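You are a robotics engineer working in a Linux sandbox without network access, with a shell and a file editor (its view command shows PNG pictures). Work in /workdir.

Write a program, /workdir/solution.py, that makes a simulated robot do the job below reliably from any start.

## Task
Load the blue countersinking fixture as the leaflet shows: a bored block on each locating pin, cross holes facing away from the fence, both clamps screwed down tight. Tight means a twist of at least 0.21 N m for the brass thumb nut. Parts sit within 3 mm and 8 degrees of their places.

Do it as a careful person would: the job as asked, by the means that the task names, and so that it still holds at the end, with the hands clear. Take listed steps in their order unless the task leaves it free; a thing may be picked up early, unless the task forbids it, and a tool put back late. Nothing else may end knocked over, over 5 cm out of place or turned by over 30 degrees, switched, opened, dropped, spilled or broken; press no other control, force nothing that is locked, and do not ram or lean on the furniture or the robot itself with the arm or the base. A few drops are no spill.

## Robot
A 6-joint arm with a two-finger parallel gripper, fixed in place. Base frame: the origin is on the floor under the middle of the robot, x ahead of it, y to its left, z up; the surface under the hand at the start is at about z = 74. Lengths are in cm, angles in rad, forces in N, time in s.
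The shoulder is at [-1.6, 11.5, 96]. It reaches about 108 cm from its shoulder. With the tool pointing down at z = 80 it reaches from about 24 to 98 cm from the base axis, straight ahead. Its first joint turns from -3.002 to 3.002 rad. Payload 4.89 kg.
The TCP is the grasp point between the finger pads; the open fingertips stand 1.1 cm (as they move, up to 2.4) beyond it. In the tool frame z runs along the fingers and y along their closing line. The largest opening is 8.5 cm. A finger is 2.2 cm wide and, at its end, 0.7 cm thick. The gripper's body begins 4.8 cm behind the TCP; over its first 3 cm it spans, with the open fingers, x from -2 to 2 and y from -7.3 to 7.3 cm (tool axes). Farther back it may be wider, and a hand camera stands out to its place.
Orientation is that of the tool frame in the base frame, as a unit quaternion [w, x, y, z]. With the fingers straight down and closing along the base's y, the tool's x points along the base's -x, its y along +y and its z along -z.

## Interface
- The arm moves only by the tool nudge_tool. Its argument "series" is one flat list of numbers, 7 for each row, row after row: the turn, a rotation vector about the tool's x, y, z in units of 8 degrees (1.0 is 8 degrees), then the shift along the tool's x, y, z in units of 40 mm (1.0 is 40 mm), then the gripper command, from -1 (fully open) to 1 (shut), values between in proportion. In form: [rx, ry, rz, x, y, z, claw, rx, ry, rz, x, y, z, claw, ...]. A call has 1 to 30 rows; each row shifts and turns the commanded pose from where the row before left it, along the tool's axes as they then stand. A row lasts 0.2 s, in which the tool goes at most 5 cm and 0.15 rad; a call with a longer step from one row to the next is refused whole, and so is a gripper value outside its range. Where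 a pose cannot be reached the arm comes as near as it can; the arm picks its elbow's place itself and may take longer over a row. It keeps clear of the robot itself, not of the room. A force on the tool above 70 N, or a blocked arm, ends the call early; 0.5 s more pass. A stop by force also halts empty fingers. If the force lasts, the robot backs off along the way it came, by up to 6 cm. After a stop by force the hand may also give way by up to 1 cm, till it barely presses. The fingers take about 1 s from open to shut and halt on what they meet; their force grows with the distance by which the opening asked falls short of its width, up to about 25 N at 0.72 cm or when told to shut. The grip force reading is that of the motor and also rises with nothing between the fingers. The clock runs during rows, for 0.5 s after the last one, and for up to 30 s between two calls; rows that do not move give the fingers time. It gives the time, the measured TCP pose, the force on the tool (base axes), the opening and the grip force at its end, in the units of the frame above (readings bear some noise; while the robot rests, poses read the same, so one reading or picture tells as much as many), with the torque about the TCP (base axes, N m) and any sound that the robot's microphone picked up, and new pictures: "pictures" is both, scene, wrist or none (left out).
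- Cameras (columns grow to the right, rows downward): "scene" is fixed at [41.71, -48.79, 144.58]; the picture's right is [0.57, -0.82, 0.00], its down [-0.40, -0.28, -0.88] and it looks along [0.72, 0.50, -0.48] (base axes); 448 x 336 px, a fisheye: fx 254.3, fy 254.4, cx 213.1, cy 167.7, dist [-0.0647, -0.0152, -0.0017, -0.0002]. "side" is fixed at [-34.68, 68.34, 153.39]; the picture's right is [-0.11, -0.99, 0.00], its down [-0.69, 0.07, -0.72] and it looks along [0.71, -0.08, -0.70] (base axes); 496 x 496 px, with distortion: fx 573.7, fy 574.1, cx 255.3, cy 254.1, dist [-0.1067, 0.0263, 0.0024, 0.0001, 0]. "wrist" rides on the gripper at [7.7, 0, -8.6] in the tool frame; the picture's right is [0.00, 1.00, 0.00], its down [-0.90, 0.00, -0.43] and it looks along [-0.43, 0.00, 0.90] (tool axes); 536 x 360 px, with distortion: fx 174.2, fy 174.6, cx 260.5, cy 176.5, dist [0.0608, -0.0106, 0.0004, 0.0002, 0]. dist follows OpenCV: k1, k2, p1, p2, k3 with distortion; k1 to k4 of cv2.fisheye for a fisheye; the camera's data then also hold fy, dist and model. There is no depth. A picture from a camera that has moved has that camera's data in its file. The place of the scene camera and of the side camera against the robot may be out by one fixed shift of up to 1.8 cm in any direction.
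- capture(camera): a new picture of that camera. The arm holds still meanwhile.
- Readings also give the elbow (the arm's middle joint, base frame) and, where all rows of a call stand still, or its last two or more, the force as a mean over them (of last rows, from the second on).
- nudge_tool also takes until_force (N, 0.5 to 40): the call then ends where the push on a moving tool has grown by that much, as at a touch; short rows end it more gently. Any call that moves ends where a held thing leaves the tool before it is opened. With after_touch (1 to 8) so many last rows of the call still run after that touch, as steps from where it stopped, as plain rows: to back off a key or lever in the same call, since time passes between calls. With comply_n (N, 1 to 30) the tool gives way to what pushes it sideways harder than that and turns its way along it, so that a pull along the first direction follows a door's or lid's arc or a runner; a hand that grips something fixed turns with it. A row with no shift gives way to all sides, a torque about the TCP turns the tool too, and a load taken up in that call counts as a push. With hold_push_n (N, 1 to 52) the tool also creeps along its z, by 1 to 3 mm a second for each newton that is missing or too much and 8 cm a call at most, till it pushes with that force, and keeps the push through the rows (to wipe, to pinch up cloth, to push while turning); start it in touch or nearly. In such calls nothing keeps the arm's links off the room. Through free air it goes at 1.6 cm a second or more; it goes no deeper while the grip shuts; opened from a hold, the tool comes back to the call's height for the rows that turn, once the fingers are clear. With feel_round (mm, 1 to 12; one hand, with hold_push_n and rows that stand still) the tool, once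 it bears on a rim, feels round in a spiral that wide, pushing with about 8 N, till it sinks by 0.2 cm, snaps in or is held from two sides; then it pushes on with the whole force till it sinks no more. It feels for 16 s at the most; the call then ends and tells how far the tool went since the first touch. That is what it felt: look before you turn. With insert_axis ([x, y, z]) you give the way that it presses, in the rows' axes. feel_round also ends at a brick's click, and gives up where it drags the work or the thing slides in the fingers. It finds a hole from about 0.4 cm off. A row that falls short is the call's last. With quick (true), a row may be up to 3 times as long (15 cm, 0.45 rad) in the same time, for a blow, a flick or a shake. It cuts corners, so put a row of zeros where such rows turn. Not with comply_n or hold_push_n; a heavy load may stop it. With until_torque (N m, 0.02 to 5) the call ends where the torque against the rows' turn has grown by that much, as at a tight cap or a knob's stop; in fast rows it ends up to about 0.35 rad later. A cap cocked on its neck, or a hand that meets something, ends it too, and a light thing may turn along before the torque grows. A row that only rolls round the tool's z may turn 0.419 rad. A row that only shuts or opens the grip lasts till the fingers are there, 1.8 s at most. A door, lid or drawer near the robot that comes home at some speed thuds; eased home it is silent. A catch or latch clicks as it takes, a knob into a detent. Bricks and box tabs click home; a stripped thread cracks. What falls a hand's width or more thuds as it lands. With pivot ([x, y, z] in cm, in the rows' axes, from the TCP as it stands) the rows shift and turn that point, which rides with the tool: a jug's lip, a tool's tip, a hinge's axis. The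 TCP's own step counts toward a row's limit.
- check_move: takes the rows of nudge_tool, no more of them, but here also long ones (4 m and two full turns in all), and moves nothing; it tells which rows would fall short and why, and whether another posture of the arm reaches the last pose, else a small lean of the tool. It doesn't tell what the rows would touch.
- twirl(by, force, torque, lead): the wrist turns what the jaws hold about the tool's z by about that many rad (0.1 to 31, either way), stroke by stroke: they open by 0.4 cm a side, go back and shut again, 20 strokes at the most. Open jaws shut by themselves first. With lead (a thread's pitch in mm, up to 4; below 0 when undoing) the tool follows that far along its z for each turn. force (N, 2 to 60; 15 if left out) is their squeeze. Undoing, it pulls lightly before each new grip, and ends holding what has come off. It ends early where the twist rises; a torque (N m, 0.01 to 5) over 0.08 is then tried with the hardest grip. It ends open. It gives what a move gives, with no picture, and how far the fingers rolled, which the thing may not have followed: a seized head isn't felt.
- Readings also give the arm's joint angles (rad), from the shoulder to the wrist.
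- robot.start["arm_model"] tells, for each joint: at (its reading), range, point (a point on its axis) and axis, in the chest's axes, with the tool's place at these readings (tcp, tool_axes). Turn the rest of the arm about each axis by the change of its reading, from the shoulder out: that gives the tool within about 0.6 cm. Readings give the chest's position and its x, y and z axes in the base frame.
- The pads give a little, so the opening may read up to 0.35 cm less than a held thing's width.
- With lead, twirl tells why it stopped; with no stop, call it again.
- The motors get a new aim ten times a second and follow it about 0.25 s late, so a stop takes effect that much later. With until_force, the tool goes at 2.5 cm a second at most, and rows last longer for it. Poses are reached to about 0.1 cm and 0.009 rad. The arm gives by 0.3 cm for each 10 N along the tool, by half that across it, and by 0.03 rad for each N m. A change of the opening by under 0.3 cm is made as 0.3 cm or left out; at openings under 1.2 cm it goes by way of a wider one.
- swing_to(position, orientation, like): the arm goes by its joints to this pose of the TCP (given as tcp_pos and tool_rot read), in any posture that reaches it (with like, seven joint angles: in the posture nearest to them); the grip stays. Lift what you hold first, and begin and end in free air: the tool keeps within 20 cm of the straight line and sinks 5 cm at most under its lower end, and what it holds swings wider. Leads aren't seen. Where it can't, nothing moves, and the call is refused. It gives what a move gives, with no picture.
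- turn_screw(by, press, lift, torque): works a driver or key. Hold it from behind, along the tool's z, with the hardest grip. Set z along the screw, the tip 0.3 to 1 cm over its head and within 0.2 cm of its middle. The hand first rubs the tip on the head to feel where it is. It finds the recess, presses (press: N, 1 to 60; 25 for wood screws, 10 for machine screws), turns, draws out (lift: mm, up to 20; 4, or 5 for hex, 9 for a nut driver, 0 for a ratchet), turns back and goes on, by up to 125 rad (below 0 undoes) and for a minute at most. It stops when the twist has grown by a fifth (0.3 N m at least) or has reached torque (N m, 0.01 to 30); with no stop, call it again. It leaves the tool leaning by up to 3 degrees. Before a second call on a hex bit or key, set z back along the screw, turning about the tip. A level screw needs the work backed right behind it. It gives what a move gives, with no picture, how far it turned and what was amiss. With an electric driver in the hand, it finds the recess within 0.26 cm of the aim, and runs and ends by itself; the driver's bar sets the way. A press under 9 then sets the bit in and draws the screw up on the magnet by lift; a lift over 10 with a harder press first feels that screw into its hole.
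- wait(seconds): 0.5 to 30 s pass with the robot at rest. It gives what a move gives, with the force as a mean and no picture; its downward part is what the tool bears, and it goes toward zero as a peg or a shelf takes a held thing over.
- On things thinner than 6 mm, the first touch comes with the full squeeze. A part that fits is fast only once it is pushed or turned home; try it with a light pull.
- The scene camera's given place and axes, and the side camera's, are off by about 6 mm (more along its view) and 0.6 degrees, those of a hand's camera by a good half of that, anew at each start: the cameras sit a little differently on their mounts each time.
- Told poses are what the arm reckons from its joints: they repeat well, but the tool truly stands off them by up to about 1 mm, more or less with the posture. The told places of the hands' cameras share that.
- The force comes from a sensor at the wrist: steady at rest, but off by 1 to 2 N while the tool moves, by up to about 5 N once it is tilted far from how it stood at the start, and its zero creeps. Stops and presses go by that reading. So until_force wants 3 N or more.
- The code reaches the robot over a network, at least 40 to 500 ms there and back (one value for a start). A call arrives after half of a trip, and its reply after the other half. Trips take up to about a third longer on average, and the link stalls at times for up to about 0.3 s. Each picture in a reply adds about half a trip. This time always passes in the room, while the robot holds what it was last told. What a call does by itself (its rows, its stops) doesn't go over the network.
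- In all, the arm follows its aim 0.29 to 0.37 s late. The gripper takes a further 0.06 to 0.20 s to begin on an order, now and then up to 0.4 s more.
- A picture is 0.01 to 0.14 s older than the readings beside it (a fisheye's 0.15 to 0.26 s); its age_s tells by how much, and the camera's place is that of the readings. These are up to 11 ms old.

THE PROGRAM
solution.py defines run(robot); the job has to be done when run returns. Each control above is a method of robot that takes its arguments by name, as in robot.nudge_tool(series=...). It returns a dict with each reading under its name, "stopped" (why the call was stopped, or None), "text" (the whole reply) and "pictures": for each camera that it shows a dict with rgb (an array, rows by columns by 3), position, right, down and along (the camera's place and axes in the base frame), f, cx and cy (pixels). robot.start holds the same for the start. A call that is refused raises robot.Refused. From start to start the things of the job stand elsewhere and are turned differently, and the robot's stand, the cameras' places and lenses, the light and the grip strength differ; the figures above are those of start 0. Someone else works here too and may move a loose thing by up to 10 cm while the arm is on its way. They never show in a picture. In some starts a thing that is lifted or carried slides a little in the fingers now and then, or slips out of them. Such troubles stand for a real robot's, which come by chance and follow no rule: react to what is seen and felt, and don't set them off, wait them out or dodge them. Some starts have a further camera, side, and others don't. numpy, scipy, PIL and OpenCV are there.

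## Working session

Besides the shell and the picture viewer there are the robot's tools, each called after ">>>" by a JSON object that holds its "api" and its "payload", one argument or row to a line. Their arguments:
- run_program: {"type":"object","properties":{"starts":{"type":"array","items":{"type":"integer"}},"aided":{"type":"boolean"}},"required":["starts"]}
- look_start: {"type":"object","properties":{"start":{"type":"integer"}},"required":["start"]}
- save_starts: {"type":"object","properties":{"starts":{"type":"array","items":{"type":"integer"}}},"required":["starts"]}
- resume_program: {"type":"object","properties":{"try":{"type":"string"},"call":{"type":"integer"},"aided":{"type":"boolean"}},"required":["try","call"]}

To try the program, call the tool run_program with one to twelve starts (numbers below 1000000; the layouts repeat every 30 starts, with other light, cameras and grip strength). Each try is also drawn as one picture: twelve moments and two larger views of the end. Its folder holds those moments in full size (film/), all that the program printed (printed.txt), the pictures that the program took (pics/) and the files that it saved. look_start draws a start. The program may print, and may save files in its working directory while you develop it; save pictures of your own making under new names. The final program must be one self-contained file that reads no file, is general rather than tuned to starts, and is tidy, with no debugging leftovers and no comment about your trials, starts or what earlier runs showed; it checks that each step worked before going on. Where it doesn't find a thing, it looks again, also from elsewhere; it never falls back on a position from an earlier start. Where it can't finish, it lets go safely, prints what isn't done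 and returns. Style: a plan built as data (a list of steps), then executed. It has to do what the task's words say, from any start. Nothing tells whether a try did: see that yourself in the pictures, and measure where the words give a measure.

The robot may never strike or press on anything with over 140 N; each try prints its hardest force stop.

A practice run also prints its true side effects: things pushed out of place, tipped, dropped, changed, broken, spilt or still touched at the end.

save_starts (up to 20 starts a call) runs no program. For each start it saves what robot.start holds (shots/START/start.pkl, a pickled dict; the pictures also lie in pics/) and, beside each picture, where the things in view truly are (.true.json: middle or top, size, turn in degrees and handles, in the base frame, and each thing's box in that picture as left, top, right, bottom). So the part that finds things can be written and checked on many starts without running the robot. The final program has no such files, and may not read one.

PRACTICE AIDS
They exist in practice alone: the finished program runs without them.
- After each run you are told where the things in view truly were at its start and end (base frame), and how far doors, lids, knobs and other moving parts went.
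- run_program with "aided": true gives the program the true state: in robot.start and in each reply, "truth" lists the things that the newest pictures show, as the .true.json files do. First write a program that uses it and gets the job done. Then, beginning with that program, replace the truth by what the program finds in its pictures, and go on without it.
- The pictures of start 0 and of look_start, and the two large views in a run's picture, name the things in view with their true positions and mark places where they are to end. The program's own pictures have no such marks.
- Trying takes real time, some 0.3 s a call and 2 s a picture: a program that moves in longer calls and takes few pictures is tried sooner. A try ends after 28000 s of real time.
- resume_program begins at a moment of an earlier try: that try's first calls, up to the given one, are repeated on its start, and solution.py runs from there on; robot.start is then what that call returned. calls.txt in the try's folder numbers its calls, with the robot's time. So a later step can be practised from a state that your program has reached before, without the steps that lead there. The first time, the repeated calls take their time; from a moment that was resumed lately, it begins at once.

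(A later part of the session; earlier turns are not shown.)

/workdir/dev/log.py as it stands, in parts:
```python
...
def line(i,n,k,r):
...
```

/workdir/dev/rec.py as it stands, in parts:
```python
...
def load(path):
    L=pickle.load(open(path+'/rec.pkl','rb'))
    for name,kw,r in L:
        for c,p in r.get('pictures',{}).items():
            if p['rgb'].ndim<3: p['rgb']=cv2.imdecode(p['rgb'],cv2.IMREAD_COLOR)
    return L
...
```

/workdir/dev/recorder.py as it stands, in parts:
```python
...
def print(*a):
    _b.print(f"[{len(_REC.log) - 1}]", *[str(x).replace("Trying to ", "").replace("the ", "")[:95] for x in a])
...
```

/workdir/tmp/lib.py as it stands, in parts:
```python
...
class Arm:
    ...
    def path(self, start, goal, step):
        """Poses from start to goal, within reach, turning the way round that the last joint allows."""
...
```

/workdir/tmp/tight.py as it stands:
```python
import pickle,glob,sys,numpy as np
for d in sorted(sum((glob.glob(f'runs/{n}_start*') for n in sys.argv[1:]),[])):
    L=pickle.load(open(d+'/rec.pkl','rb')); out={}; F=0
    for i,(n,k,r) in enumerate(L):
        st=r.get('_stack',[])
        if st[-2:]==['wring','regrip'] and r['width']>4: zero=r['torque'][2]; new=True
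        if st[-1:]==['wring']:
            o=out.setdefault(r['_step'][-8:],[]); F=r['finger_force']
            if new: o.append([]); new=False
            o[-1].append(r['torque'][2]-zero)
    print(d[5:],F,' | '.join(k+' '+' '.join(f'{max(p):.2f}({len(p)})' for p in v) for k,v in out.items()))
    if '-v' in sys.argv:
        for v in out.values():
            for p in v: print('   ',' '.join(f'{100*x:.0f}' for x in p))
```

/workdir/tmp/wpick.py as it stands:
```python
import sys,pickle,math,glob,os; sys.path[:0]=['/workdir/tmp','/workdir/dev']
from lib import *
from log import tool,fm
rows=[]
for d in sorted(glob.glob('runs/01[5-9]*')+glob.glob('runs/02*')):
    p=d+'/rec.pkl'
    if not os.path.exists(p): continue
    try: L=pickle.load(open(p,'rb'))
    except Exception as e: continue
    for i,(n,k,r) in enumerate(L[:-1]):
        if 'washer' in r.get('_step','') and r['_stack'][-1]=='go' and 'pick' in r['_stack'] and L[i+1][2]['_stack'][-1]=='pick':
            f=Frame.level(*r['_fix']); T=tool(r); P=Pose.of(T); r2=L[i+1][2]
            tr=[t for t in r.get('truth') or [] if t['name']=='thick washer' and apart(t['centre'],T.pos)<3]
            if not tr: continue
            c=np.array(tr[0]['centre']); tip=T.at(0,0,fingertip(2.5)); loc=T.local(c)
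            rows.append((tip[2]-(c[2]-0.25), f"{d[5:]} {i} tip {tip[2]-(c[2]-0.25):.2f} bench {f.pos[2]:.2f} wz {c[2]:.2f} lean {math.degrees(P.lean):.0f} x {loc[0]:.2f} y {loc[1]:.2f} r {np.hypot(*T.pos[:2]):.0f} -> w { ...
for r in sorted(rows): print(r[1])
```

>>> {"api": "run_program", "payload": {
  "starts": [41,43,51,71,30,32,36,38,46,49,52,53],
  "aided": true
}}

```text
start 41: the program ran to its end; ended at 1131 s after 381 calls; force stops 0; side effects: none; picture: runs/022_start41/film.png
truly, at the start (base frame, cm): locating pin middle [75.0, 14.1, 76.0], turned -163.0 degrees; bored steel block middle [61.5, 42.4, 75.8], turned 78.0 degrees; locating pin middle [61.2, 5.3, 76.0], turned -157.0 degrees; bored steel block middle [58.9, 31.0, 75.8], turned 169.0 degrees; locating pin middle [50.3, 28.0, 76.0], turned -164.0 degrees; bored steel block middle [62.8, 21.7, 75.8], turned 133.0 degrees; locating pin middle [96.6, 0.5, 76.0], turned -84.0 degrees; bored steel block middle [73.9, 33.0, 75.8], turned -51.0 degrees; bridge clamp middle [76.1, -9.9, 75.0], turned 97.0 degrees; thick washer middle [76.6, 27.4, 74.2], turned 123.0 degrees; bridge clamp middle [82.3, -0.2, 75.0], turned -137.0 degrees; thick washer middle [70.3, -1.6, 74.2], turned 24.0 degrees; brass thumb nut middle [88.5, 19.5, 74.8], turned -33.0 degrees; brass thumb nut middle [84.0, -6.6, 74.8], turned 99.0 degrees
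truly, at the end (base frame, cm): locating pin middle [75.9, 20.5, 76.7], turned 151.0 degrees; bored steel block middle [86.1, 10.4, 78.8], turned -45.0 degrees; locating pin middle [81.3, 15.1, 76.7], turned 169.0 degrees; bored steel block middle [71.1, 25.3, 78.8], turned -44.0 degrees; locating pin middle [71.1, 25.3, 76.7], turned 134.0 degrees; bored steel block middle [75.9, 20.5, 78.8], turned -44.0 degrees; locating pin middle [86.1, 10.3, 76.7], turned -125.0 degrees; bored steel block middle [81.3, 15.1, 78.8], turned -45.0 degrees; bridge clamp middle [73.5, 22.9, 80.8], turned 136.0 degrees; thick washer middle [83.8, 12.8, 82.0], turned 62.0 degrees; bridge clamp middle [83.8, 12.8, 80.8], turned -45.0 degrees; thick washer middle [73.5, 22.9, 82.0], turned 112.0 degrees; brass thumb nut middle [83.7, 12.7, 83.1], turned 31.0 degrees; brass thumb nut middle [73.5, 22.9, 83.1], turned -154.0 degrees; locating pin stand middle [69.8, 9.0, 75.0], turned -45.0 degrees; fixture leaflet middle [97.1, 35.4, 87.3], turned -43.0 degrees
[96] fit bored block at +3.8 cm: arm was stopped: stopped in row 5: held thing left tool; commanded 
cpu 47

start 43: the program ran to its end; ended at 775 s after 270 calls; force stops 0; side effects: none; picture: runs/022_start43/film.png
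truly, at the start (base frame, cm): locating pin middle [7.3, 88.8, 76.0], turned 144.0 degrees; bored steel block middle [29.0, 47.2, 75.8], turned -43.0 degrees; locating pin middle [41.3, 50.2, 76.0], turned -38.0 degrees; bored steel block middle [13.2, 85.2, 75.8], turned -105.0 degrees; locating pin middle [33.5, 84.0, 76.0], turned 166.0 degrees; bored steel block middle [36.0, 77.9, 75.8], turned 42.0 degrees; locating pin middle [49.7, 67.1, 76.0], turned 178.0 degrees; bored steel block middle [20.1, 76.9, 75.8], turned 68.0 degrees; bridge clamp middle [48.7, 45.9, 75.0], turned 113.0 degrees; thick washer middle [55.0, 54.8, 74.2], turned -56.0 degrees; bridge clamp middle [39.9, 43.0, 75.0], turned 172.0 degrees; thick washer middle [39.6, 35.0, 74.2], turned 114.0 degrees; brass thumb nut middle [39.6, 55.1, 74.8], turned -35.0 degrees; brass thumb nut middle [46.0, 71.9, 74.8], turned -137.0 degrees
truly, at the end (base frame, cm): locating pin middle [43.7, 59.8, 76.7], turned 158.0 degrees; bored steel block middle [33.5, 70.1, 78.8], turned -45.0 degrees; locating pin middle [33.5, 70.0, 76.7], turned 51.0 degrees; bored steel block middle [28.7, 74.8, 78.8], turned -46.0 degrees; locating pin middle [38.9, 64.6, 76.7], turned -146.0 degrees; bored steel block middle [43.7, 59.8, 78.8], turned -44.0 degrees; locating pin middle [28.7, 74.8, 76.7], turned -93.0 degrees; bored steel block middle [38.9, 64.6, 78.8], turned -45.0 degrees; bridge clamp middle [31.1, 72.4, 80.8], turned 135.0 degrees; thick washer middle [41.2, 62.3, 82.0], turned -101.0 degrees; bridge clamp middle [41.3, 62.3, 80.8], turned 135.0 degrees; thick washer middle [31.1, 72.4, 82.0], turned -175.0 degrees; brass thumb nut middle [41.3, 62.2, 83.1], turned 73.0 degrees; brass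 thumb nut middle [31.1, 72.4, 83.1], turned -19.0 degrees; locating pin stand middle [27.4, 58.5, 75.0], turned -45.0 degrees; fixture leaflet middle [54.1, 85.3, 87.3], turned -45.0 degrees
cpu 29

start 51: the program ran to its end; ended at 866 s after 356 calls; force stops 0; side effects: none; picture: runs/022_start51/film.png
truly, at the start (base frame, cm): locating pin middle [29.4, 91.8, 76.0], turned -116.0 degrees; bored steel block middle [37.0, 92.7, 75.8], turned 136.0 degrees; locating pin middle [23.7, 72.3, 76.0], turned 123.0 degrees; bored steel block middle [22.5, 80.0, 75.8], turned 116.0 degrees; locating pin middle [32.3, 74.3, 76.0], turned 100.0 degrees; bored steel block middle [24.8, 64.8, 75.8], turned -48.0 degrees; locating pin middle [59.6, 69.8, 76.0], turned -176.0 degrees; bored steel block middle [30.1, 59.2, 75.8], turned -122.0 degrees; bridge clamp middle [40.3, 48.2, 75.0], turned 71.0 degrees; thick washer middle [66.3, 60.6, 74.2], turned -14.0 degrees; bridge clamp middle [56.1, 56.0, 75.0], turned -49.0 degrees; thick washer middle [68.9, 68.5, 74.2], turned 70.0 degrees; brass thumb nut middle [45.7, 60.1, 74.8], turned 149.0 degrees; brass thumb nut middle [56.1, 48.4, 74.8], turned 114.0 degrees
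truly, at the end (base frame, cm): locating pin middle [50.8, 66.9, 76.7], turned -25.0 degrees; bored steel block middle [50.8, 66.9, 78.8], turned -44.0 degrees; locating pin middle [46.0, 71.7, 76.7], turned -165.0 degrees; bored steel block middle [35.8, 81.9, 78.8], turned -45.0 degrees; locating pin middle [40.6, 77.1, 76.7], turned 175.0 degrees; bored steel block middle [40.6, 77.1, 78.8], turned -45.0 degrees; locating pin middle [35.8, 81.9, 76.7], turned -84.0 degrees; bored steel block middle [46.0, 71.7, 78.8], turned -44.0 degrees; bridge clamp middle [48.3, 69.3, 80.8], turned 136.0 degrees; thick washer middle [38.2, 79.5, 82.0], turned 31.0 degrees; bridge clamp middle [38.3, 79.5, 80.8], turned -45.0 degrees; thick washer middle [48.3, 69.3, 82.0], turned 145.0 degrees; brass thumb nut middle [48.4, 69.3, 83.1], turned -80.0 degrees; brass thumb nut middle [38.2, 79.5, 83.1], turned -117.0 degrees; locating pin stand middle [34.4, 65.5, 75.0], turned -45.0 degrees; fixture leaflet middle [57.8, 95.7, 87.3], turned -47.0 degrees
cpu 38

start 71: the program ran to its end; ended at 881 s after 297 calls; force stops 0; side effects: none; picture: runs/022_start71/film.png
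truly, at the start (base frame, cm): locating pin middle [75.0, 14.1, 76.0], turned -163.0 degrees; bored steel block middle [61.5, 42.4, 75.8], turned 78.0 degrees; locating pin middle [61.2, 5.3, 76.0], turned -157.0 degrees; bored steel block middle [58.9, 31.0, 75.8], turned 169.0 degrees; locating pin middle [50.3, 28.0, 76.0], turned -164.0 degrees; bored steel block middle [62.8, 21.7, 75.8], turned 133.0 degrees; locating pin middle [96.6, 0.5, 76.0], turned -84.0 degrees; bored steel block middle [73.9, 33.0, 75.8], turned -51.0 degrees; bridge clamp middle [76.1, -9.9, 75.0], turned 97.0 degrees; thick washer middle [76.6, 27.4, 74.2], turned 123.0 degrees; bridge clamp middle [82.3, -0.2, 75.0], turned -137.0 degrees; thick washer middle [70.3, -1.6, 74.2], turned 24.0 degrees; brass thumb nut middle [88.5, 19.5, 74.8], turned -33.0 degrees; brass thumb nut middle [84.0, -6.6, 74.8], turned 99.0 degrees; locating pin stand middle [69.8, 9.0, 75.0], turned -45.0 degrees
truly, at the end (base frame, cm): locating pin middle [75.9, 20.5, 76.7], turned 152.0 degrees; bored steel block middle [86.1, 10.4, 78.8], turned -44.0 degrees; locating pin middle [81.3, 15.1, 76.7], turned 169.0 degrees; bored steel block middle [71.1, 25.3, 78.8], turned -45.0 degrees; locating pin middle [71.1, 25.3, 76.7], turned 134.0 degrees; bored steel block middle [75.9, 20.4, 78.8], turned -45.0 degrees; locating pin middle [86.1, 10.3, 76.7], turned -124.0 degrees; bored steel block middle [81.3, 15.1, 78.8], turned -45.0 degrees; bridge clamp middle [73.5, 23.0, 80.8], turned 135.0 degrees; thick washer middle [83.7, 12.7, 82.0], turned 77.0 degrees; bridge clamp middle [83.7, 12.8, 80.8], turned 135.0 degrees; thick washer middle [73.5, 23.0, 82.0], turned 111.0 degrees; brass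 thumb nut middle [83.7, 12.7, 83.1], turned 28.0 degrees; brass thumb nut middle [73.5, 22.9, 83.1], turned -132.0 degrees; locating pin stand middle [69.8, 9.0, 75.0], turned -45.0 degrees; fixture leaflet middle [97.1, 35.4, 87.3], turned -43.0 degrees
cpu 39

start 30: the program ran to its end; ended at 860 s after 286 calls; force stops 0; side effects: none; picture: runs/022_start30/film.png
truly, at the start (base frame, cm): locating pin middle [55.9, 51.2, 76.0], turned -109.0 degrees; bored steel block middle [24.0, 88.9, 75.8], turned 87.0 degrees; locating pin middle [23.3, 73.3, 76.0], turned -13.0 degrees; bored steel block middle [17.2, 63.7, 75.8], turned -22.0 degrees; locating pin middle [43.7, 72.7, 75.2], turned -41.0 degrees; bored steel block middle [23.7, 52.0, 75.8], turned 51.0 degrees; locating pin middle [10.8, 77.8, 76.0], turned 125.0 degrees; bored steel block middle [32.7, 81.7, 75.8], turned -160.0 degrees; bridge clamp middle [75.6, 54.1, 75.0], turned -108.0 degrees; thick washer middle [63.5, 55.7, 74.2], turned 41.0 degrees; bridge clamp middle [40.6, 33.1, 75.0], turned 41.0 degrees; thick washer middle [28.8, 43.1, 74.2], turned -170.0 degrees; brass thumb nut middle [56.5, 62.1, 74.8], turned 36.0 degrees; brass thumb nut middle [51.8, 37.3, 74.8], turned -20.0 degrees
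truly, at the end (base frame, cm): locating pin middle [37.1, 66.5, 76.7], turned -1.0 degrees; bored steel block middle [47.2, 56.4, 78.8], turned -45.0 degrees; locating pin middle [42.4, 61.1, 76.7], turned 62.0 degrees; bored steel block middle [32.2, 71.3, 78.8], turned -45.0 degrees; locating pin middle [47.2, 56.3, 76.7], turned 80.0 degrees; bored steel block middle [37.0, 66.5, 78.8], turned -44.0 degrees; locating pin middle [32.2, 71.3, 76.7], turned -174.0 degrees; bored steel block middle [42.4, 61.1, 78.8], turned -45.0 degrees; bridge clamp middle [44.8, 58.7, 80.8], turned -44.0 degrees; thick washer middle [44.9, 58.8, 82.0], turned 55.0 degrees; bridge clamp middle [34.5, 68.9, 80.8], turned 135.0 degrees; thick washer middle [34.6, 68.9, 82.0], turned -142.0 degrees; brass thumb nut middle [34.6, 68.9, 83.1], turned 160.0 degrees; brass thumb nut middle [44.8, 58.7, 83.1], turned 93.0 degrees; locating pin stand middle [30.9, 54.9, 75.0], turned -45.0 degrees; fixture leaflet middle [56.8, 83.2, 87.3], turned -45.0 degrees
cpu 41

start 32: the program ran to its end; ended at 900 s after 302 calls; force stops 0; side effects: none; picture: runs/022_start32/film.png
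truly, at the start (base frame, cm): locating pin middle [42.8, 77.1, 76.0], turned -116.0 degrees; bored steel block middle [11.6, 66.8, 75.8], turned -11.0 degrees; locating pin middle [31.8, 94.8, 76.0], turned 115.0 degrees; bored steel block middle [2.5, 90.7, 75.8], turned -95.0 degrees; locating pin middle [11.2, 84.0, 76.0], turned -66.0 degrees; bored steel block middle [22.9, 97.7, 75.8], turned -27.0 degrees; locating pin middle [40.7, 58.5, 76.0], turned 111.0 degrees; bored steel block middle [23.4, 58.4, 75.8], turned -132.0 degrees; bridge clamp middle [2.5, 80.4, 75.0], turned 14.0 degrees; thick washer middle [38.0, 66.0, 74.2], turned -170.0 degrees; bridge clamp middle [32.3, 69.2, 75.0], turned -69.0 degrees; thick washer middle [34.8, 52.5, 74.2], turned -43.0 degrees; brass thumb nut middle [15.9, 61.9, 74.8], turned -111.0 degrees; brass thumb nut middle [46.0, 69.8, 74.8], turned -96.0 degrees
truly, at the end (base frame, cm): locating pin middle [31.8, 78.8, 76.7], turned -41.0 degrees; bored steel block middle [26.4, 84.2, 78.8], turned -45.0 degrees; locating pin middle [36.6, 74.0, 76.7], turned -139.0 degrees; bored steel block middle [21.6, 88.9, 78.8], turned -45.0 degrees; locating pin middle [21.6, 88.9, 76.7], turned -9.0 degrees; bored steel block middle [36.6, 74.0, 78.8], turned -45.0 degrees; locating pin middle [26.5, 84.2, 76.7], turned -158.0 degrees; bored steel block middle [31.9, 78.8, 78.8], turned -44.0 degrees; bridge clamp middle [24.1, 86.6, 80.8], turned -44.0 degrees; thick washer middle [34.3, 76.4, 82.0], turned 128.0 degrees; bridge clamp middle [34.2, 76.4, 80.8], turned -45.0 degrees; thick washer middle [24.0, 86.6, 82.0], turned 16.0 degrees; brass thumb nut middle [24.0, 86.5, 83.1], turned -13.0 degrees; brass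 thumb nut middle [34.2, 76.4, 83.1], turned 42.0 degrees; locating pin stand middle [20.3, 72.6, 75.0], turned -45.0 degrees; fixture leaflet middle [52.1, 95.4, 87.3], turned -45.0 degrees
cpu 41

start 36: the program ran to its end; ended at 875 s after 310 calls; force stops 0; side effects: none; picture: runs/022_start36/film.png
truly, at the start (base frame, cm): locating pin middle [12.6, 80.8, 76.0], turned -26.0 degrees; bored steel block middle [25.2, 46.0, 75.8], turned -149.0 degrees; locating pin middle [48.3, 47.1, 76.0], turned -42.0 degrees; bored steel block middle [12.3, 58.8, 75.8], turned -130.0 degrees; locating pin middle [37.0, 77.2, 76.0], turned 162.0 degrees; bored steel block middle [11.2, 68.7, 75.8], turned -154.0 degrees; locating pin middle [39.1, 48.8, 76.0], turned -112.0 degrees; bored steel block middle [16.4, 50.8, 75.8], turned -110.0 degrees; bridge clamp middle [33.4, 47.5, 75.0], turned -52.0 degrees; thick washer middle [50.7, 68.9, 74.2], turned 45.0 degrees; bridge clamp middle [50.0, 76.5, 75.0], turned 78.0 degrees; thick washer middle [49.8, 55.9, 74.2], turned -96.0 degrees; brass thumb nut middle [56.7, 59.6, 74.8], turned -128.0 degrees; brass thumb nut middle [61.3, 67.5, 74.8], turned 5.0 degrees; locating pin stand middle [33.0, 55.7, 75.0], turned 0.0 degrees; black air plug middle [-6.6, 67.7, 74.7], turned 180.0 degrees
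truly, at the end (base frame, cm): locating pin middle [22.4, 68.2, 76.7], turned -102.0 degrees; bored steel block middle [29.2, 68.2, 78.8], turned 0.0 degrees; locating pin middle [36.8, 68.2, 76.7], turned -73.0 degrees; bored steel block middle [36.8, 68.2, 78.8], turned 0.0 degrees; locating pin middle [29.2, 68.2, 76.7], turned 101.0 degrees; bored steel block middle [43.6, 68.2, 78.8], turned 1.0 degrees; locating pin middle [43.6, 68.2, 76.7], turned -161.0 degrees; bored steel block middle [22.4, 68.2, 78.8], turned 0.0 degrees; bridge clamp middle [40.2, 68.2, 80.8], turned 1.0 degrees; thick washer middle [40.2, 68.2, 82.0], turned 92.0 degrees; bridge clamp middle [25.9, 68.2, 80.8], turned 0.0 degrees; thick washer middle [25.8, 68.2, 82.0], turned 16.0 degrees; brass thumb nut middle [40.2, 68.2, 83.1], turned -21.0 degrees; brass thumb nut middle [25.8, 68.2, 83.1], turned 119.0 degrees; locating pin stand middle [33.0, 55.7, 75.0], turned 0.0 degrees; fixture leaflet middle [32.5, 93.9, 87.3], turned -1.0 degrees
[61] fit bored block at -10.6 cm: arm was stopped: stopped in row 5: held thing left tool; commanded
[120] fit clamp at -7.2 cm: arm was stopped: stopped in row 5: held thing left tool; commanded pose i
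cpu 43

start 38: the program ran to its end; ended at 914 s after 361 calls; force stops 0; side effects: none; picture: runs/022_start38/film.png
truly, at the start (base frame, cm): locating pin middle [31.4, 43.3, 76.0], turned -44.0 degrees; bored steel block middle [24.8, 75.7, 75.8], turned -38.0 degrees; locating pin middle [12.4, 86.9, 76.0], turned -29.0 degrees; bored steel block middle [43.5, 76.3, 75.8], turned -156.0 degrees; locating pin middle [38.9, 73.7, 75.2], turned 149.0 degrees; bored steel block middle [15.1, 69.4, 75.8], turned 116.0 degrees; locating pin middle [43.6, 45.3, 76.0], turned -105.0 degrees; bored steel block middle [20.3, 87.5, 75.8], turned -117.0 degrees; bridge clamp middle [19.9, 56.1, 75.0], turned -151.0 degrees; thick washer middle [40.5, 41.3, 74.2], turned 85.0 degrees; bridge clamp middle [53.3, 43.4, 75.0], turned 170.0 degrees; thick washer middle [57.4, 52.1, 74.2], turned 179.0 degrees; brass thumb nut middle [33.5, 61.7, 74.8], turned -74.0 degrees; brass thumb nut middle [52.1, 63.4, 74.8], turned -133.0 degrees; locating pin stand middle [30.9, 54.9, 75.0], turned -45.0 degrees
truly, at the end (base frame, cm): locating pin middle [32.2, 71.3, 76.7], turned 39.0 degrees; bored steel block middle [42.4, 61.1, 78.8], turned -44.0 degrees; locating pin middle [42.4, 61.1, 76.7], turned 12.0 degrees; bored steel block middle [32.2, 71.3, 78.8], turned -44.0 degrees; locating pin middle [47.2, 56.3, 76.7], turned 53.0 degrees; bored steel block middle [37.0, 66.5, 78.8], turned -44.0 degrees; locating pin middle [37.1, 66.5, 76.7], turned -1.0 degrees; bored steel block middle [47.2, 56.3, 78.8], turned -44.0 degrees; bridge clamp middle [34.7, 69.0, 80.8], turned -44.0 degrees; thick washer middle [44.8, 58.7, 82.0],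 turned 97.0 degrees; bridge clamp middle [44.7, 58.7, 80.8], turned 136.0 degrees; thick washer middle [34.7, 68.9, 82.0], turned -107.0 degrees; brass thumb nut middle [44.8, 58.7, 83.1], turned 29.0 degrees; brass thumb nut middle [34.7, 68.9, 83.1], turned -29.0 degrees; locating pin stand middle [30.9, 54.9, 75.0], turned -45.0 degrees; fixture leaflet middle [57.7, 81.7, 87.3], turned -45.0 degrees
cpu 52

start 46: the program ran to its end; ended at 865 s after 302 calls; force stops 0; side effects: none; picture: runs/022_start46/film.png
truly, at the start (base frame, cm): locating pin middle [32.4, 63.4, 76.0], turned 62.0 degrees; bored steel block middle [39.9, 77.8, 75.8], turned 29.0 degrees; locating pin middle [44.1, 48.2, 76.0], turned -57.0 degrees; bored steel block middle [18.4, 55.2, 75.8], turned -37.0 degrees; locating pin middle [54.3, 60.5, 76.0], turned -149.0 degrees; bored steel block middle [20.3, 73.8, 75.8], turned 174.0 degrees; locating pin middle [37.3, 45.0, 76.0], turned -119.0 degrees; bored steel block middle [25.9, 89.7, 75.8], turned 53.0 degrees; bridge clamp middle [70.9, 56.0, 75.0], turned 135.0 degrees; thick washer middle [60.3, 49.7, 74.2], turned -13.0 degrees; bridge clamp middle [48.7, 64.4, 75.0], turned -71.0 degrees; thick washer middle [32.2, 38.2, 74.2], turned 75.0 degrees; brass thumb nut middle [52.7, 52.0, 74.9], turned 105.0 degrees; brass thumb nut middle [48.1, 73.0, 74.8], turned -61.0 degrees; locating pin stand middle [30.9, 54.9, 75.0], turned -45.0 degrees
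truly, at the end (base frame, cm): locating pin middle [47.2, 56.3, 76.7], turned -46.0 degrees; bored steel block middle [42.4, 61.1, 78.8], turned -44.0 degrees; locating pin middle [42.4, 61.1, 76.7], turned 33.0 degrees; bored steel block middle [32.2, 71.3, 78.8], turned -45.0 degrees; locating pin middle [32.2, 71.3, 76.7], turned -60.0 degrees; bored steel block middle [37.1, 66.4, 78.8], turned -44.0 degrees; locating pin middle [37.1, 66.5, 76.7], turned -30.0 degrees; bored steel block middle [47.2, 56.3, 78.8], turned -44.0 degrees; bridge clamp middle [34.6, 68.9, 80.8], turned 135.0 degrees; thick washer middle [34.6, 68.9, 82.0], turned 60.0 degrees; bridge clamp middle [44.8, 58.7, 80.8], turned -45.0 degrees; thick washer middle [44.9, 58.8, 82.0], turned 16.0 degrees; brass thumb nut middle [44.8, 58.7, 83.1], turned -85.0 degrees; brass thumb nut middle [34.6, 68.9, 83.1], turned 56.0 degrees; locating pin stand middle [30.9, 54.9, 75.0], turned -45.0 degrees; fixture leaflet middle [56.7, 83.8, 87.3], turned -45.0 degrees
cpu 43

start 49: the program ran to its end; ended at 1045 s after 353 calls; force stops 0; side effects: none; picture: runs/022_start49/film.png
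truly, at the start (base frame, cm): locating pin middle [14.3, 54.0, 76.0], turned -5.0 degrees; bored steel block middle [7.5, 71.7, 75.8], turned -43.0 degrees; locating pin middle [22.5, 68.8, 75.2], turned -52.0 degrees; bored steel block middle [32.5, 75.3, 75.8], turned -162.0 degrees; locating pin middle [45.1, 44.9, 76.0], turned -75.0 degrees; bored steel block middle [21.7, 80.1, 75.8], turned -104.0 degrees; locating pin middle [47.9, 61.4, 76.0], turned -171.0 degrees; bored steel block middle [35.7, 39.9, 75.8], turned 52.0 degrees; bridge clamp middle [68.6, 56.1, 75.0], turned -178.0 degrees; thick washer middle [47.8, 34.0, 74.2], turned -51.0 degrees; bridge clamp middle [56.5, 51.1, 75.0], turned -26.0 degrees; thick washer middle [25.0, 45.0, 74.2], turned -19.0 degrees; brass thumb nut middle [41.4, 33.2, 74.8], turned -162.0 degrees; brass thumb nut middle [53.6, 37.9, 74.8], turned -49.0 degrees; steel axle middle [71.2, 5.4, 78.4], turned -45.0 degrees
truly, at the end (base frame, cm): locating pin middle [38.9, 57.5, 76.7], turned 67.0 degrees; bored steel block middle [38.9, 57.5, 78.8], turned -45.0 degrees; locating pin middle [43.7, 52.7, 76.7], turned -84.0 degrees; bored steel block middle [43.7, 52.7, 78.8], turned -44.0 degrees; locating pin middle [33.5, 62.9, 76.7], turned 30.0 degrees; bored steel block middle [28.7, 67.8, 78.8], turned -44.0 degrees; locating pin middle [28.7, 67.8, 76.7], turned -82.0 degrees; bored steel block middle [33.5, 63.0, 78.8], turned -44.0 degrees; bridge clamp middle [41.2, 55.1, 80.8], turned 136.0 degrees; thick washer middle [31.1, 65.3, 82.0], turned -82.0 degrees; bridge clamp middle [31.1, 65.3, 80.8], turned -44.0 degrees; thick washer middle [41.2, 55.2, 82.0], turned -92.0 degrees; brass thumb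 nut middle [31.1, 65.3, 83.1], turned -41.0 degrees; brass thumb nut middle [41.3, 55.2, 83.1], turned 69.0 degrees; locating pin stand middle [20.3, 59.8, 75.0], turned -58.0 degrees; fixture leaflet middle [48.5, 80.9, 87.3], turned -44.0 degrees
[78] fit locating pin at +10.6 cm: arm was stopped: stopped in row 5: held thing left tool; commande
[118] fit bored block at -10.6 cm: arm was stopped: stopped in row 5: held thing left tool; commanded
cpu 73

start 52: the program ran to its end; ended at 827 s after 295 calls; force stops 0; side effects: none; picture: runs/022_start52/film.png
truly, at the start (base frame, cm): locating pin middle [41.9, 85.2, 76.0], turned -130.0 degrees; bored steel block middle [4.1, 80.0, 75.8], turned -11.0 degrees; locating pin middle [52.5, 71.1, 76.0], turned -164.0 degrees; bored steel block middle [18.4, 92.6, 75.8], turned -4.0 degrees; locating pin middle [46.0, 72.7, 76.0], turned -179.0 degrees; bored steel block middle [21.9, 61.6, 75.8], turned 131.0 degrees; locating pin middle [37.2, 51.8, 76.0], turned 131.0 degrees; bored steel block middle [9.1, 72.5, 75.8], turned 81.0 degrees; bridge clamp middle [34.8, 44.7, 75.0], turned 46.0 degrees; thick washer middle [49.9, 77.4, 74.2], turned -120.0 degrees; bridge clamp middle [48.4, 58.7, 75.0], turned -45.0 degrees; thick washer middle [44.7, 54.8, 74.2], turned 158.0 degrees; brass thumb nut middle [41.7, 46.6, 74.8], turned -161.0 degrees; brass thumb nut middle [28.4, 52.9, 74.8], turned 99.0 degrees; steel axle middle [71.2, 19.6, 78.4], turned -45.0 degrees; steel axle middle [74.0, 16.8, 78.4], turned -45.0 degrees
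truly, at the end (base frame, cm): locating pin middle [38.9, 71.7, 76.7], turned -56.0 degrees; bored steel block middle [28.7, 81.9, 78.8], turned -45.0 degrees; locating pin middle [33.5, 77.0, 76.7], turned -77.0 degrees; bored steel block middle [43.7, 66.9, 78.8], turned -45.0 degrees; locating pin middle [43.7, 66.9, 76.7], turned -90.0 degrees; bored steel block middle [38.9, 71.7, 78.8], turned -44.0 degrees; locating pin middle [28.7, 81.9, 76.7], turned -141.0 degrees; bored steel block middle [33.5, 77.0, 78.8], turned -45.0 degrees; bridge clamp middle [31.1, 79.4, 80.8], turned 135.0 degrees; thick washer middle [41.2, 69.2, 82.0], turned 167.0 degrees; bridge clamp middle [41.3, 69.2, 80.8], turned 136.0 degrees; thick washer middle [31.0, 79.5, 82.0], turned -144.0 degrees; brass thumb nut middle [41.3, 69.3, 83.1], turned -52.0 degrees; brass thumb nut middle [31.1, 79.5, 83.1], turned -154.0 degrees; locating pin stand middle [27.4, 65.5, 75.0], turned -45.0 degrees; fixture leaflet middle [50.1, 97.1, 87.3], turned -45.0 degrees
cpu 37

start 53: the program ran to its end; ended at 850 s after 305 calls; force stops 0; side effects: none; picture: runs/022_start53/film.png
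truly, at the start (base frame, cm): locating pin middle [65.3, -62.4, 76.0], turned 117.0 degrees; bored steel block middle [41.7, -45.7, 75.8], turned 63.0 degrees; locating pin middle [27.1, -61.7, 76.0], turned -180.0 degrees; bored steel block middle [38.2, -35.6, 75.8], turned -50.0 degrees; locating pin middle [28.8, -42.7, 76.0], turned -128.0 degrees; bored steel block middle [51.7, -57.5, 75.8], turned -18.0 degrees; locating pin middle [34.4, -46.9, 76.0], turned -28.0 degrees; bored steel block middle [18.5, -48.4, 75.8], turned -178.0 degrees; bridge clamp middle [9.8, -60.8, 75.0], turned -58.0 degrees; thick washer middle [39.1, -72.8, 74.2], turned 1.0 degrees; bridge clamp middle [15.2, -86.4, 75.0], turned 130.0 degrees; thick washer middle [15.8, -79.9, 74.2], turned -117.0 degrees; brass thumb nut middle [45.3, -65.3, 74.8], turned 12.0 degrees; brass thumb nut middle [31.8, -79.4, 74.8], turned 33.0 degrees; locating pin stand middle [23.1, -55.6, 75.0], turned -135.0 degrees; fixture leaflet middle [48.8, -83.0, 87.3], turned -136.0 degrees
truly, at the end (base frame, cm): locating pin middle [29.3, -67.2, 76.7], turned 102.0 degrees; bored steel block middle [29.2, -67.2, 78.8], turned -135.0 degrees; locating pin middle [34.6, -61.8, 76.7], turned 125.0 degrees; bored steel block middle [34.7, -61.9, 78.8], turned -135.0 degrees; locating pin middle [39.4, -57.0, 76.7], turned 173.0 degrees; bored steel block middle [24.5, -72.0, 78.8], turned -134.0 degrees; locating pin middle [24.5, -72.0, 76.7], turned 18.0 degrees; bored steel block middle [39.5, -57.0, 78.8], turned -135.0 degrees; bridge clamp middle [26.8, -69.6, 80.8], turned 45.0 degrees; thick washer middle [37.1, -59.4, 82.0], turned 89.0 degrees; bridge clamp middle [37.0, -59.4,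 80.8], turned -135.0 degrees; thick washer middle [26.9, -69.6, 82.0], turned -134.0 degrees; brass thumb nut middle [37.1, -59.4, 83.1], turned 119.0 degrees; brass thumb nut middle [26.9, -69.6, 83.1], turned 126.0 degrees; locating pin stand middle [23.1, -55.6, 75.0], turned -135.0 degrees; fixture leaflet middle [48.8, -83.0, 87.3], turned -136.0 degrees
[38] fit locating pin at +3.8 cm: locating pin is no longer where it was
cpu 49
```

```bash
cd /workdir && python3 - <<'EOF'
import sys; sys.path[:0]=['/workdir/dev']
from log import *
L=pickle.load(open('runs/022_start49/rec.pkl','rb')); last=None
for i,(n,k,r) in enumerate(L):
    for t in r.get('truth') or []:
        if 'stand' in t['name']:
            c=(tuple(t['centre']),t['yaw'])
            if c!=last: print(i,c); print('   ',line(i-1,*L[i-1])[:150]); print('   ',line(i,n,k,r)[:150])
            last=c
EOF
python3 tmp/tight.py 022; sed -i "s/glob.glob('runs\/01\[5-9\]\*')+glob.glob('runs\/02\*')/glob.glob('runs\/022*')/" tmp/wpick.py; python3 tmp/wpick.py | cut -c1-120; python3 tmp/drops.py | grep ^022
```

```text
2 ((20.3, 59.8, 75.0), -58.0)
    1 3s locate.find_fixture (52.88 28.77 105.95) y31 l0 w8.53 F(-0 0 -0) Tz-0.01 P  
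    2 6s locate.find_fixture (36.62 58.17 105.98) y45 l-0 w8.53 F(0 -0 0) Tz-0.01 P  
022_start30 35.9  -7.2 cm 0.38(9) |  +7.2 cm 0.34(7)
022_start32 29.3  -7.2 cm 0.34(9) |  +7.2 cm 0.37(8)
022_start36 22.1  -7.2 cm 0.34(10) |  +7.2 cm 0.34(16)
022_start38 24.7  -7.2 cm 0.30(20) 0.33(20) |  +7.2 cm 0.31(20) 0.34(16)
022_start41 21.5  -7.2 cm 0.27(20) 0.27(20) |  +7.2 cm 0.32(20) 0.30(20)
022_start43 31.7  -7.2 cm 0.34(8) |  +7.2 cm 0.35(11)
022_start46 27.6  -7.2 cm 0.36(10) |  +7.2 cm 0.35(15)
022_start49 30.1  -7.2 cm 0.38(14) |  +7.2 cm 0.37(11)
022_start51 20.0  -7.2 cm 0.29(20) 0.27(20) |  +7.2 cm 0.27(20) 0.28(20)
022_start52 35.4  -7.2 cm 0.36(11) |  +7.2 cm 0.34(16)
022_start53 25.2  -7.2 cm 0.34(17) |  +7.2 cm 0.35(12)
022_start71 39.1  -7.2 cm 0.35(9) |  +7.2 cm 0.37(9)
022_start51 134 tip -0.03 bench 73.92 wz 74.20 lean 0 x -0.03 y 0.01 r 90 -> w 2.44 dz 0.00 f19 dt 1.2
022_start71 134 tip 0.06 bench 73.99 wz 74.20 lean -0 x 0.02 y -0.09 r 70 -> w 2.48 dz 0.01 f39 dt 1.7
022_start71 156 tip 0.07 bench 73.99 wz 74.20 lean -0 x -0.00 y 0.00 r 83 -> w 2.39 dz -0.01 f39 dt 1.7
022_start53 154 tip 0.09 bench 74.01 wz 74.20 lean 0 x -0.00 y 0.01 r 81 -> w 2.48 dz 0.01 f26 dt 1.3
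022_start36 151 tip 0.10 bench 73.98 wz 74.20 lean -0 x -0.04 y -0.00 r 75 -> w 2.50 dz 0.01 f22 dt 1.5
022_start51 145 tip 0.10 bench 73.92 wz 74.20 lean 7 x 0.14 y 0.12 r 97 -> w 2.48 dz 0.02 f20 dt 1.2
022_start32 146 tip 0.11 bench 73.98 wz 74.20 lean 0 x -0.05 y -0.12 r 63 -> w 2.49 dz 0.00 f30 dt 1.6
022_start46 155 tip 0.11 bench 74.01 wz 74.20 lean -0 x -0.11 y -0.05 r 50 -> w 2.49 dz 0.01 f28 dt 1.6
022_start32 157 tip 0.11 bench 73.98 wz 74.20 lean 0 x 0.06 y 0.01 r 76 -> w 2.49 dz 0.00 f31 dt 1.5
022_start53 143 tip 0.11 bench 74.01 wz 74.20 lean -0 x -0.04 y -0.06 r 83 -> w 2.44 dz 0.00 f26 dt 2.0
022_start46 144 tip 0.12 bench 74.01 wz 74.20 lean 0 x -0.09 y 0.01 r 78 -> w 2.39 dz 0.02 f28 dt 1.4
022_start49 207 tip 0.12 bench 74.03 wz 74.20 lean -0 x 0.04 y -0.01 r 52 -> w 2.45 dz 0.00 f29 dt 1.5
022_start41 170 tip 0.13 bench 74.03 wz 74.20 lean 0 x 0.03 y -0.02 r 84 -> w 2.45 dz 0.02 f22 dt 1.9
022_start41 148 tip 0.13 bench 74.03 wz 74.20 lean 0 x 0.02 y 0.00 r 70 -> w 2.47 dz 0.01 f21 dt 1.7
022_start49 196 tip 0.13 bench 74.03 wz 74.20 lean -0 x 0.01 y -0.04 r 59 -> w 2.48 dz 0.01 f30 dt 1.5
022_start38 156 tip 0.16 bench 74.09 wz 74.20 lean -0 x -0.01 y -0.07 r 58 -> w 2.49 dz 0.00 f25 dt 1.5
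022_start52 147 tip 0.17 bench 74.09 wz 74.20 lean -0 x -0.07 y 0.12 r 92 -> w 2.47 dz 0.01 f36 dt 1.6
022_start38 145 tip 0.18 bench 74.09 wz 74.20 lean -0 x 0.05 y -0.05 r 78 -> w 2.49 dz 0.00 f24 dt 1.8
022_start30 132 tip 0.19 bench 74.11 wz 74.20 lean 0 x 0.11 y 0.05 r 52 -> w 2.50 dz 0.01 f36 dt 1.4
022_start52 136 tip 0.19 bench 74.09 wz 74.20 lean 0 x -0.02 y 0.09 r 71 -> w 2.43 dz 0.00 f36 dt 1.6
022_start43 119 tip 0.20 bench 74.12 wz 74.20 lean -0 x 0.15 y 0.08 r 53 -> w 2.44 dz -0.01 f32 dt 1.6
022_start36 162 tip 0.20 bench 73.98 wz 74.20 lean 6 x 0.08 y -0.02 r 85 -> w 2.50 dz 0.01 f22 dt 1.6
022_start43 130 tip 0.22 bench 74.12 wz 74.20 lean 0 x 0.11 y 0.03 r 78 -> w 2.48 dz 0.00 f32 dt 1.4
022_start30 143 tip 0.25 bench 74.11 wz 74.20 lean -0 x 0.03 y 0.03 r 84 -> w 2.50 dz -0.01 f36 dt 1.6
022_start36 61 block w4.2 f21 y79 l-0 row 5 (-17 -17 4) -> (-16 -16 9) | (-17 -18 2)t0
022_start36 120 clamp w3.0 f22 y70 l0 row 5 (17 8 3) -> (14 7 9) | (15 9 1)t0
022_start41 96 block w4.2 f22 y-40 l0 row 5 (-16 -11 4) -> (-12 -9 11) | (-16 -12 2)t0
022_start49 78 g pin w1.2 f30 y-134 l-32 row 5 (3 -13 3) -> (4 -11 9) | (7 -12 1)t115
022_start49 118 block w4.2 f30 y135 l0 row 5 (-24 4 4) -> (-21 3 9) | (-24 4 2)t0
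```

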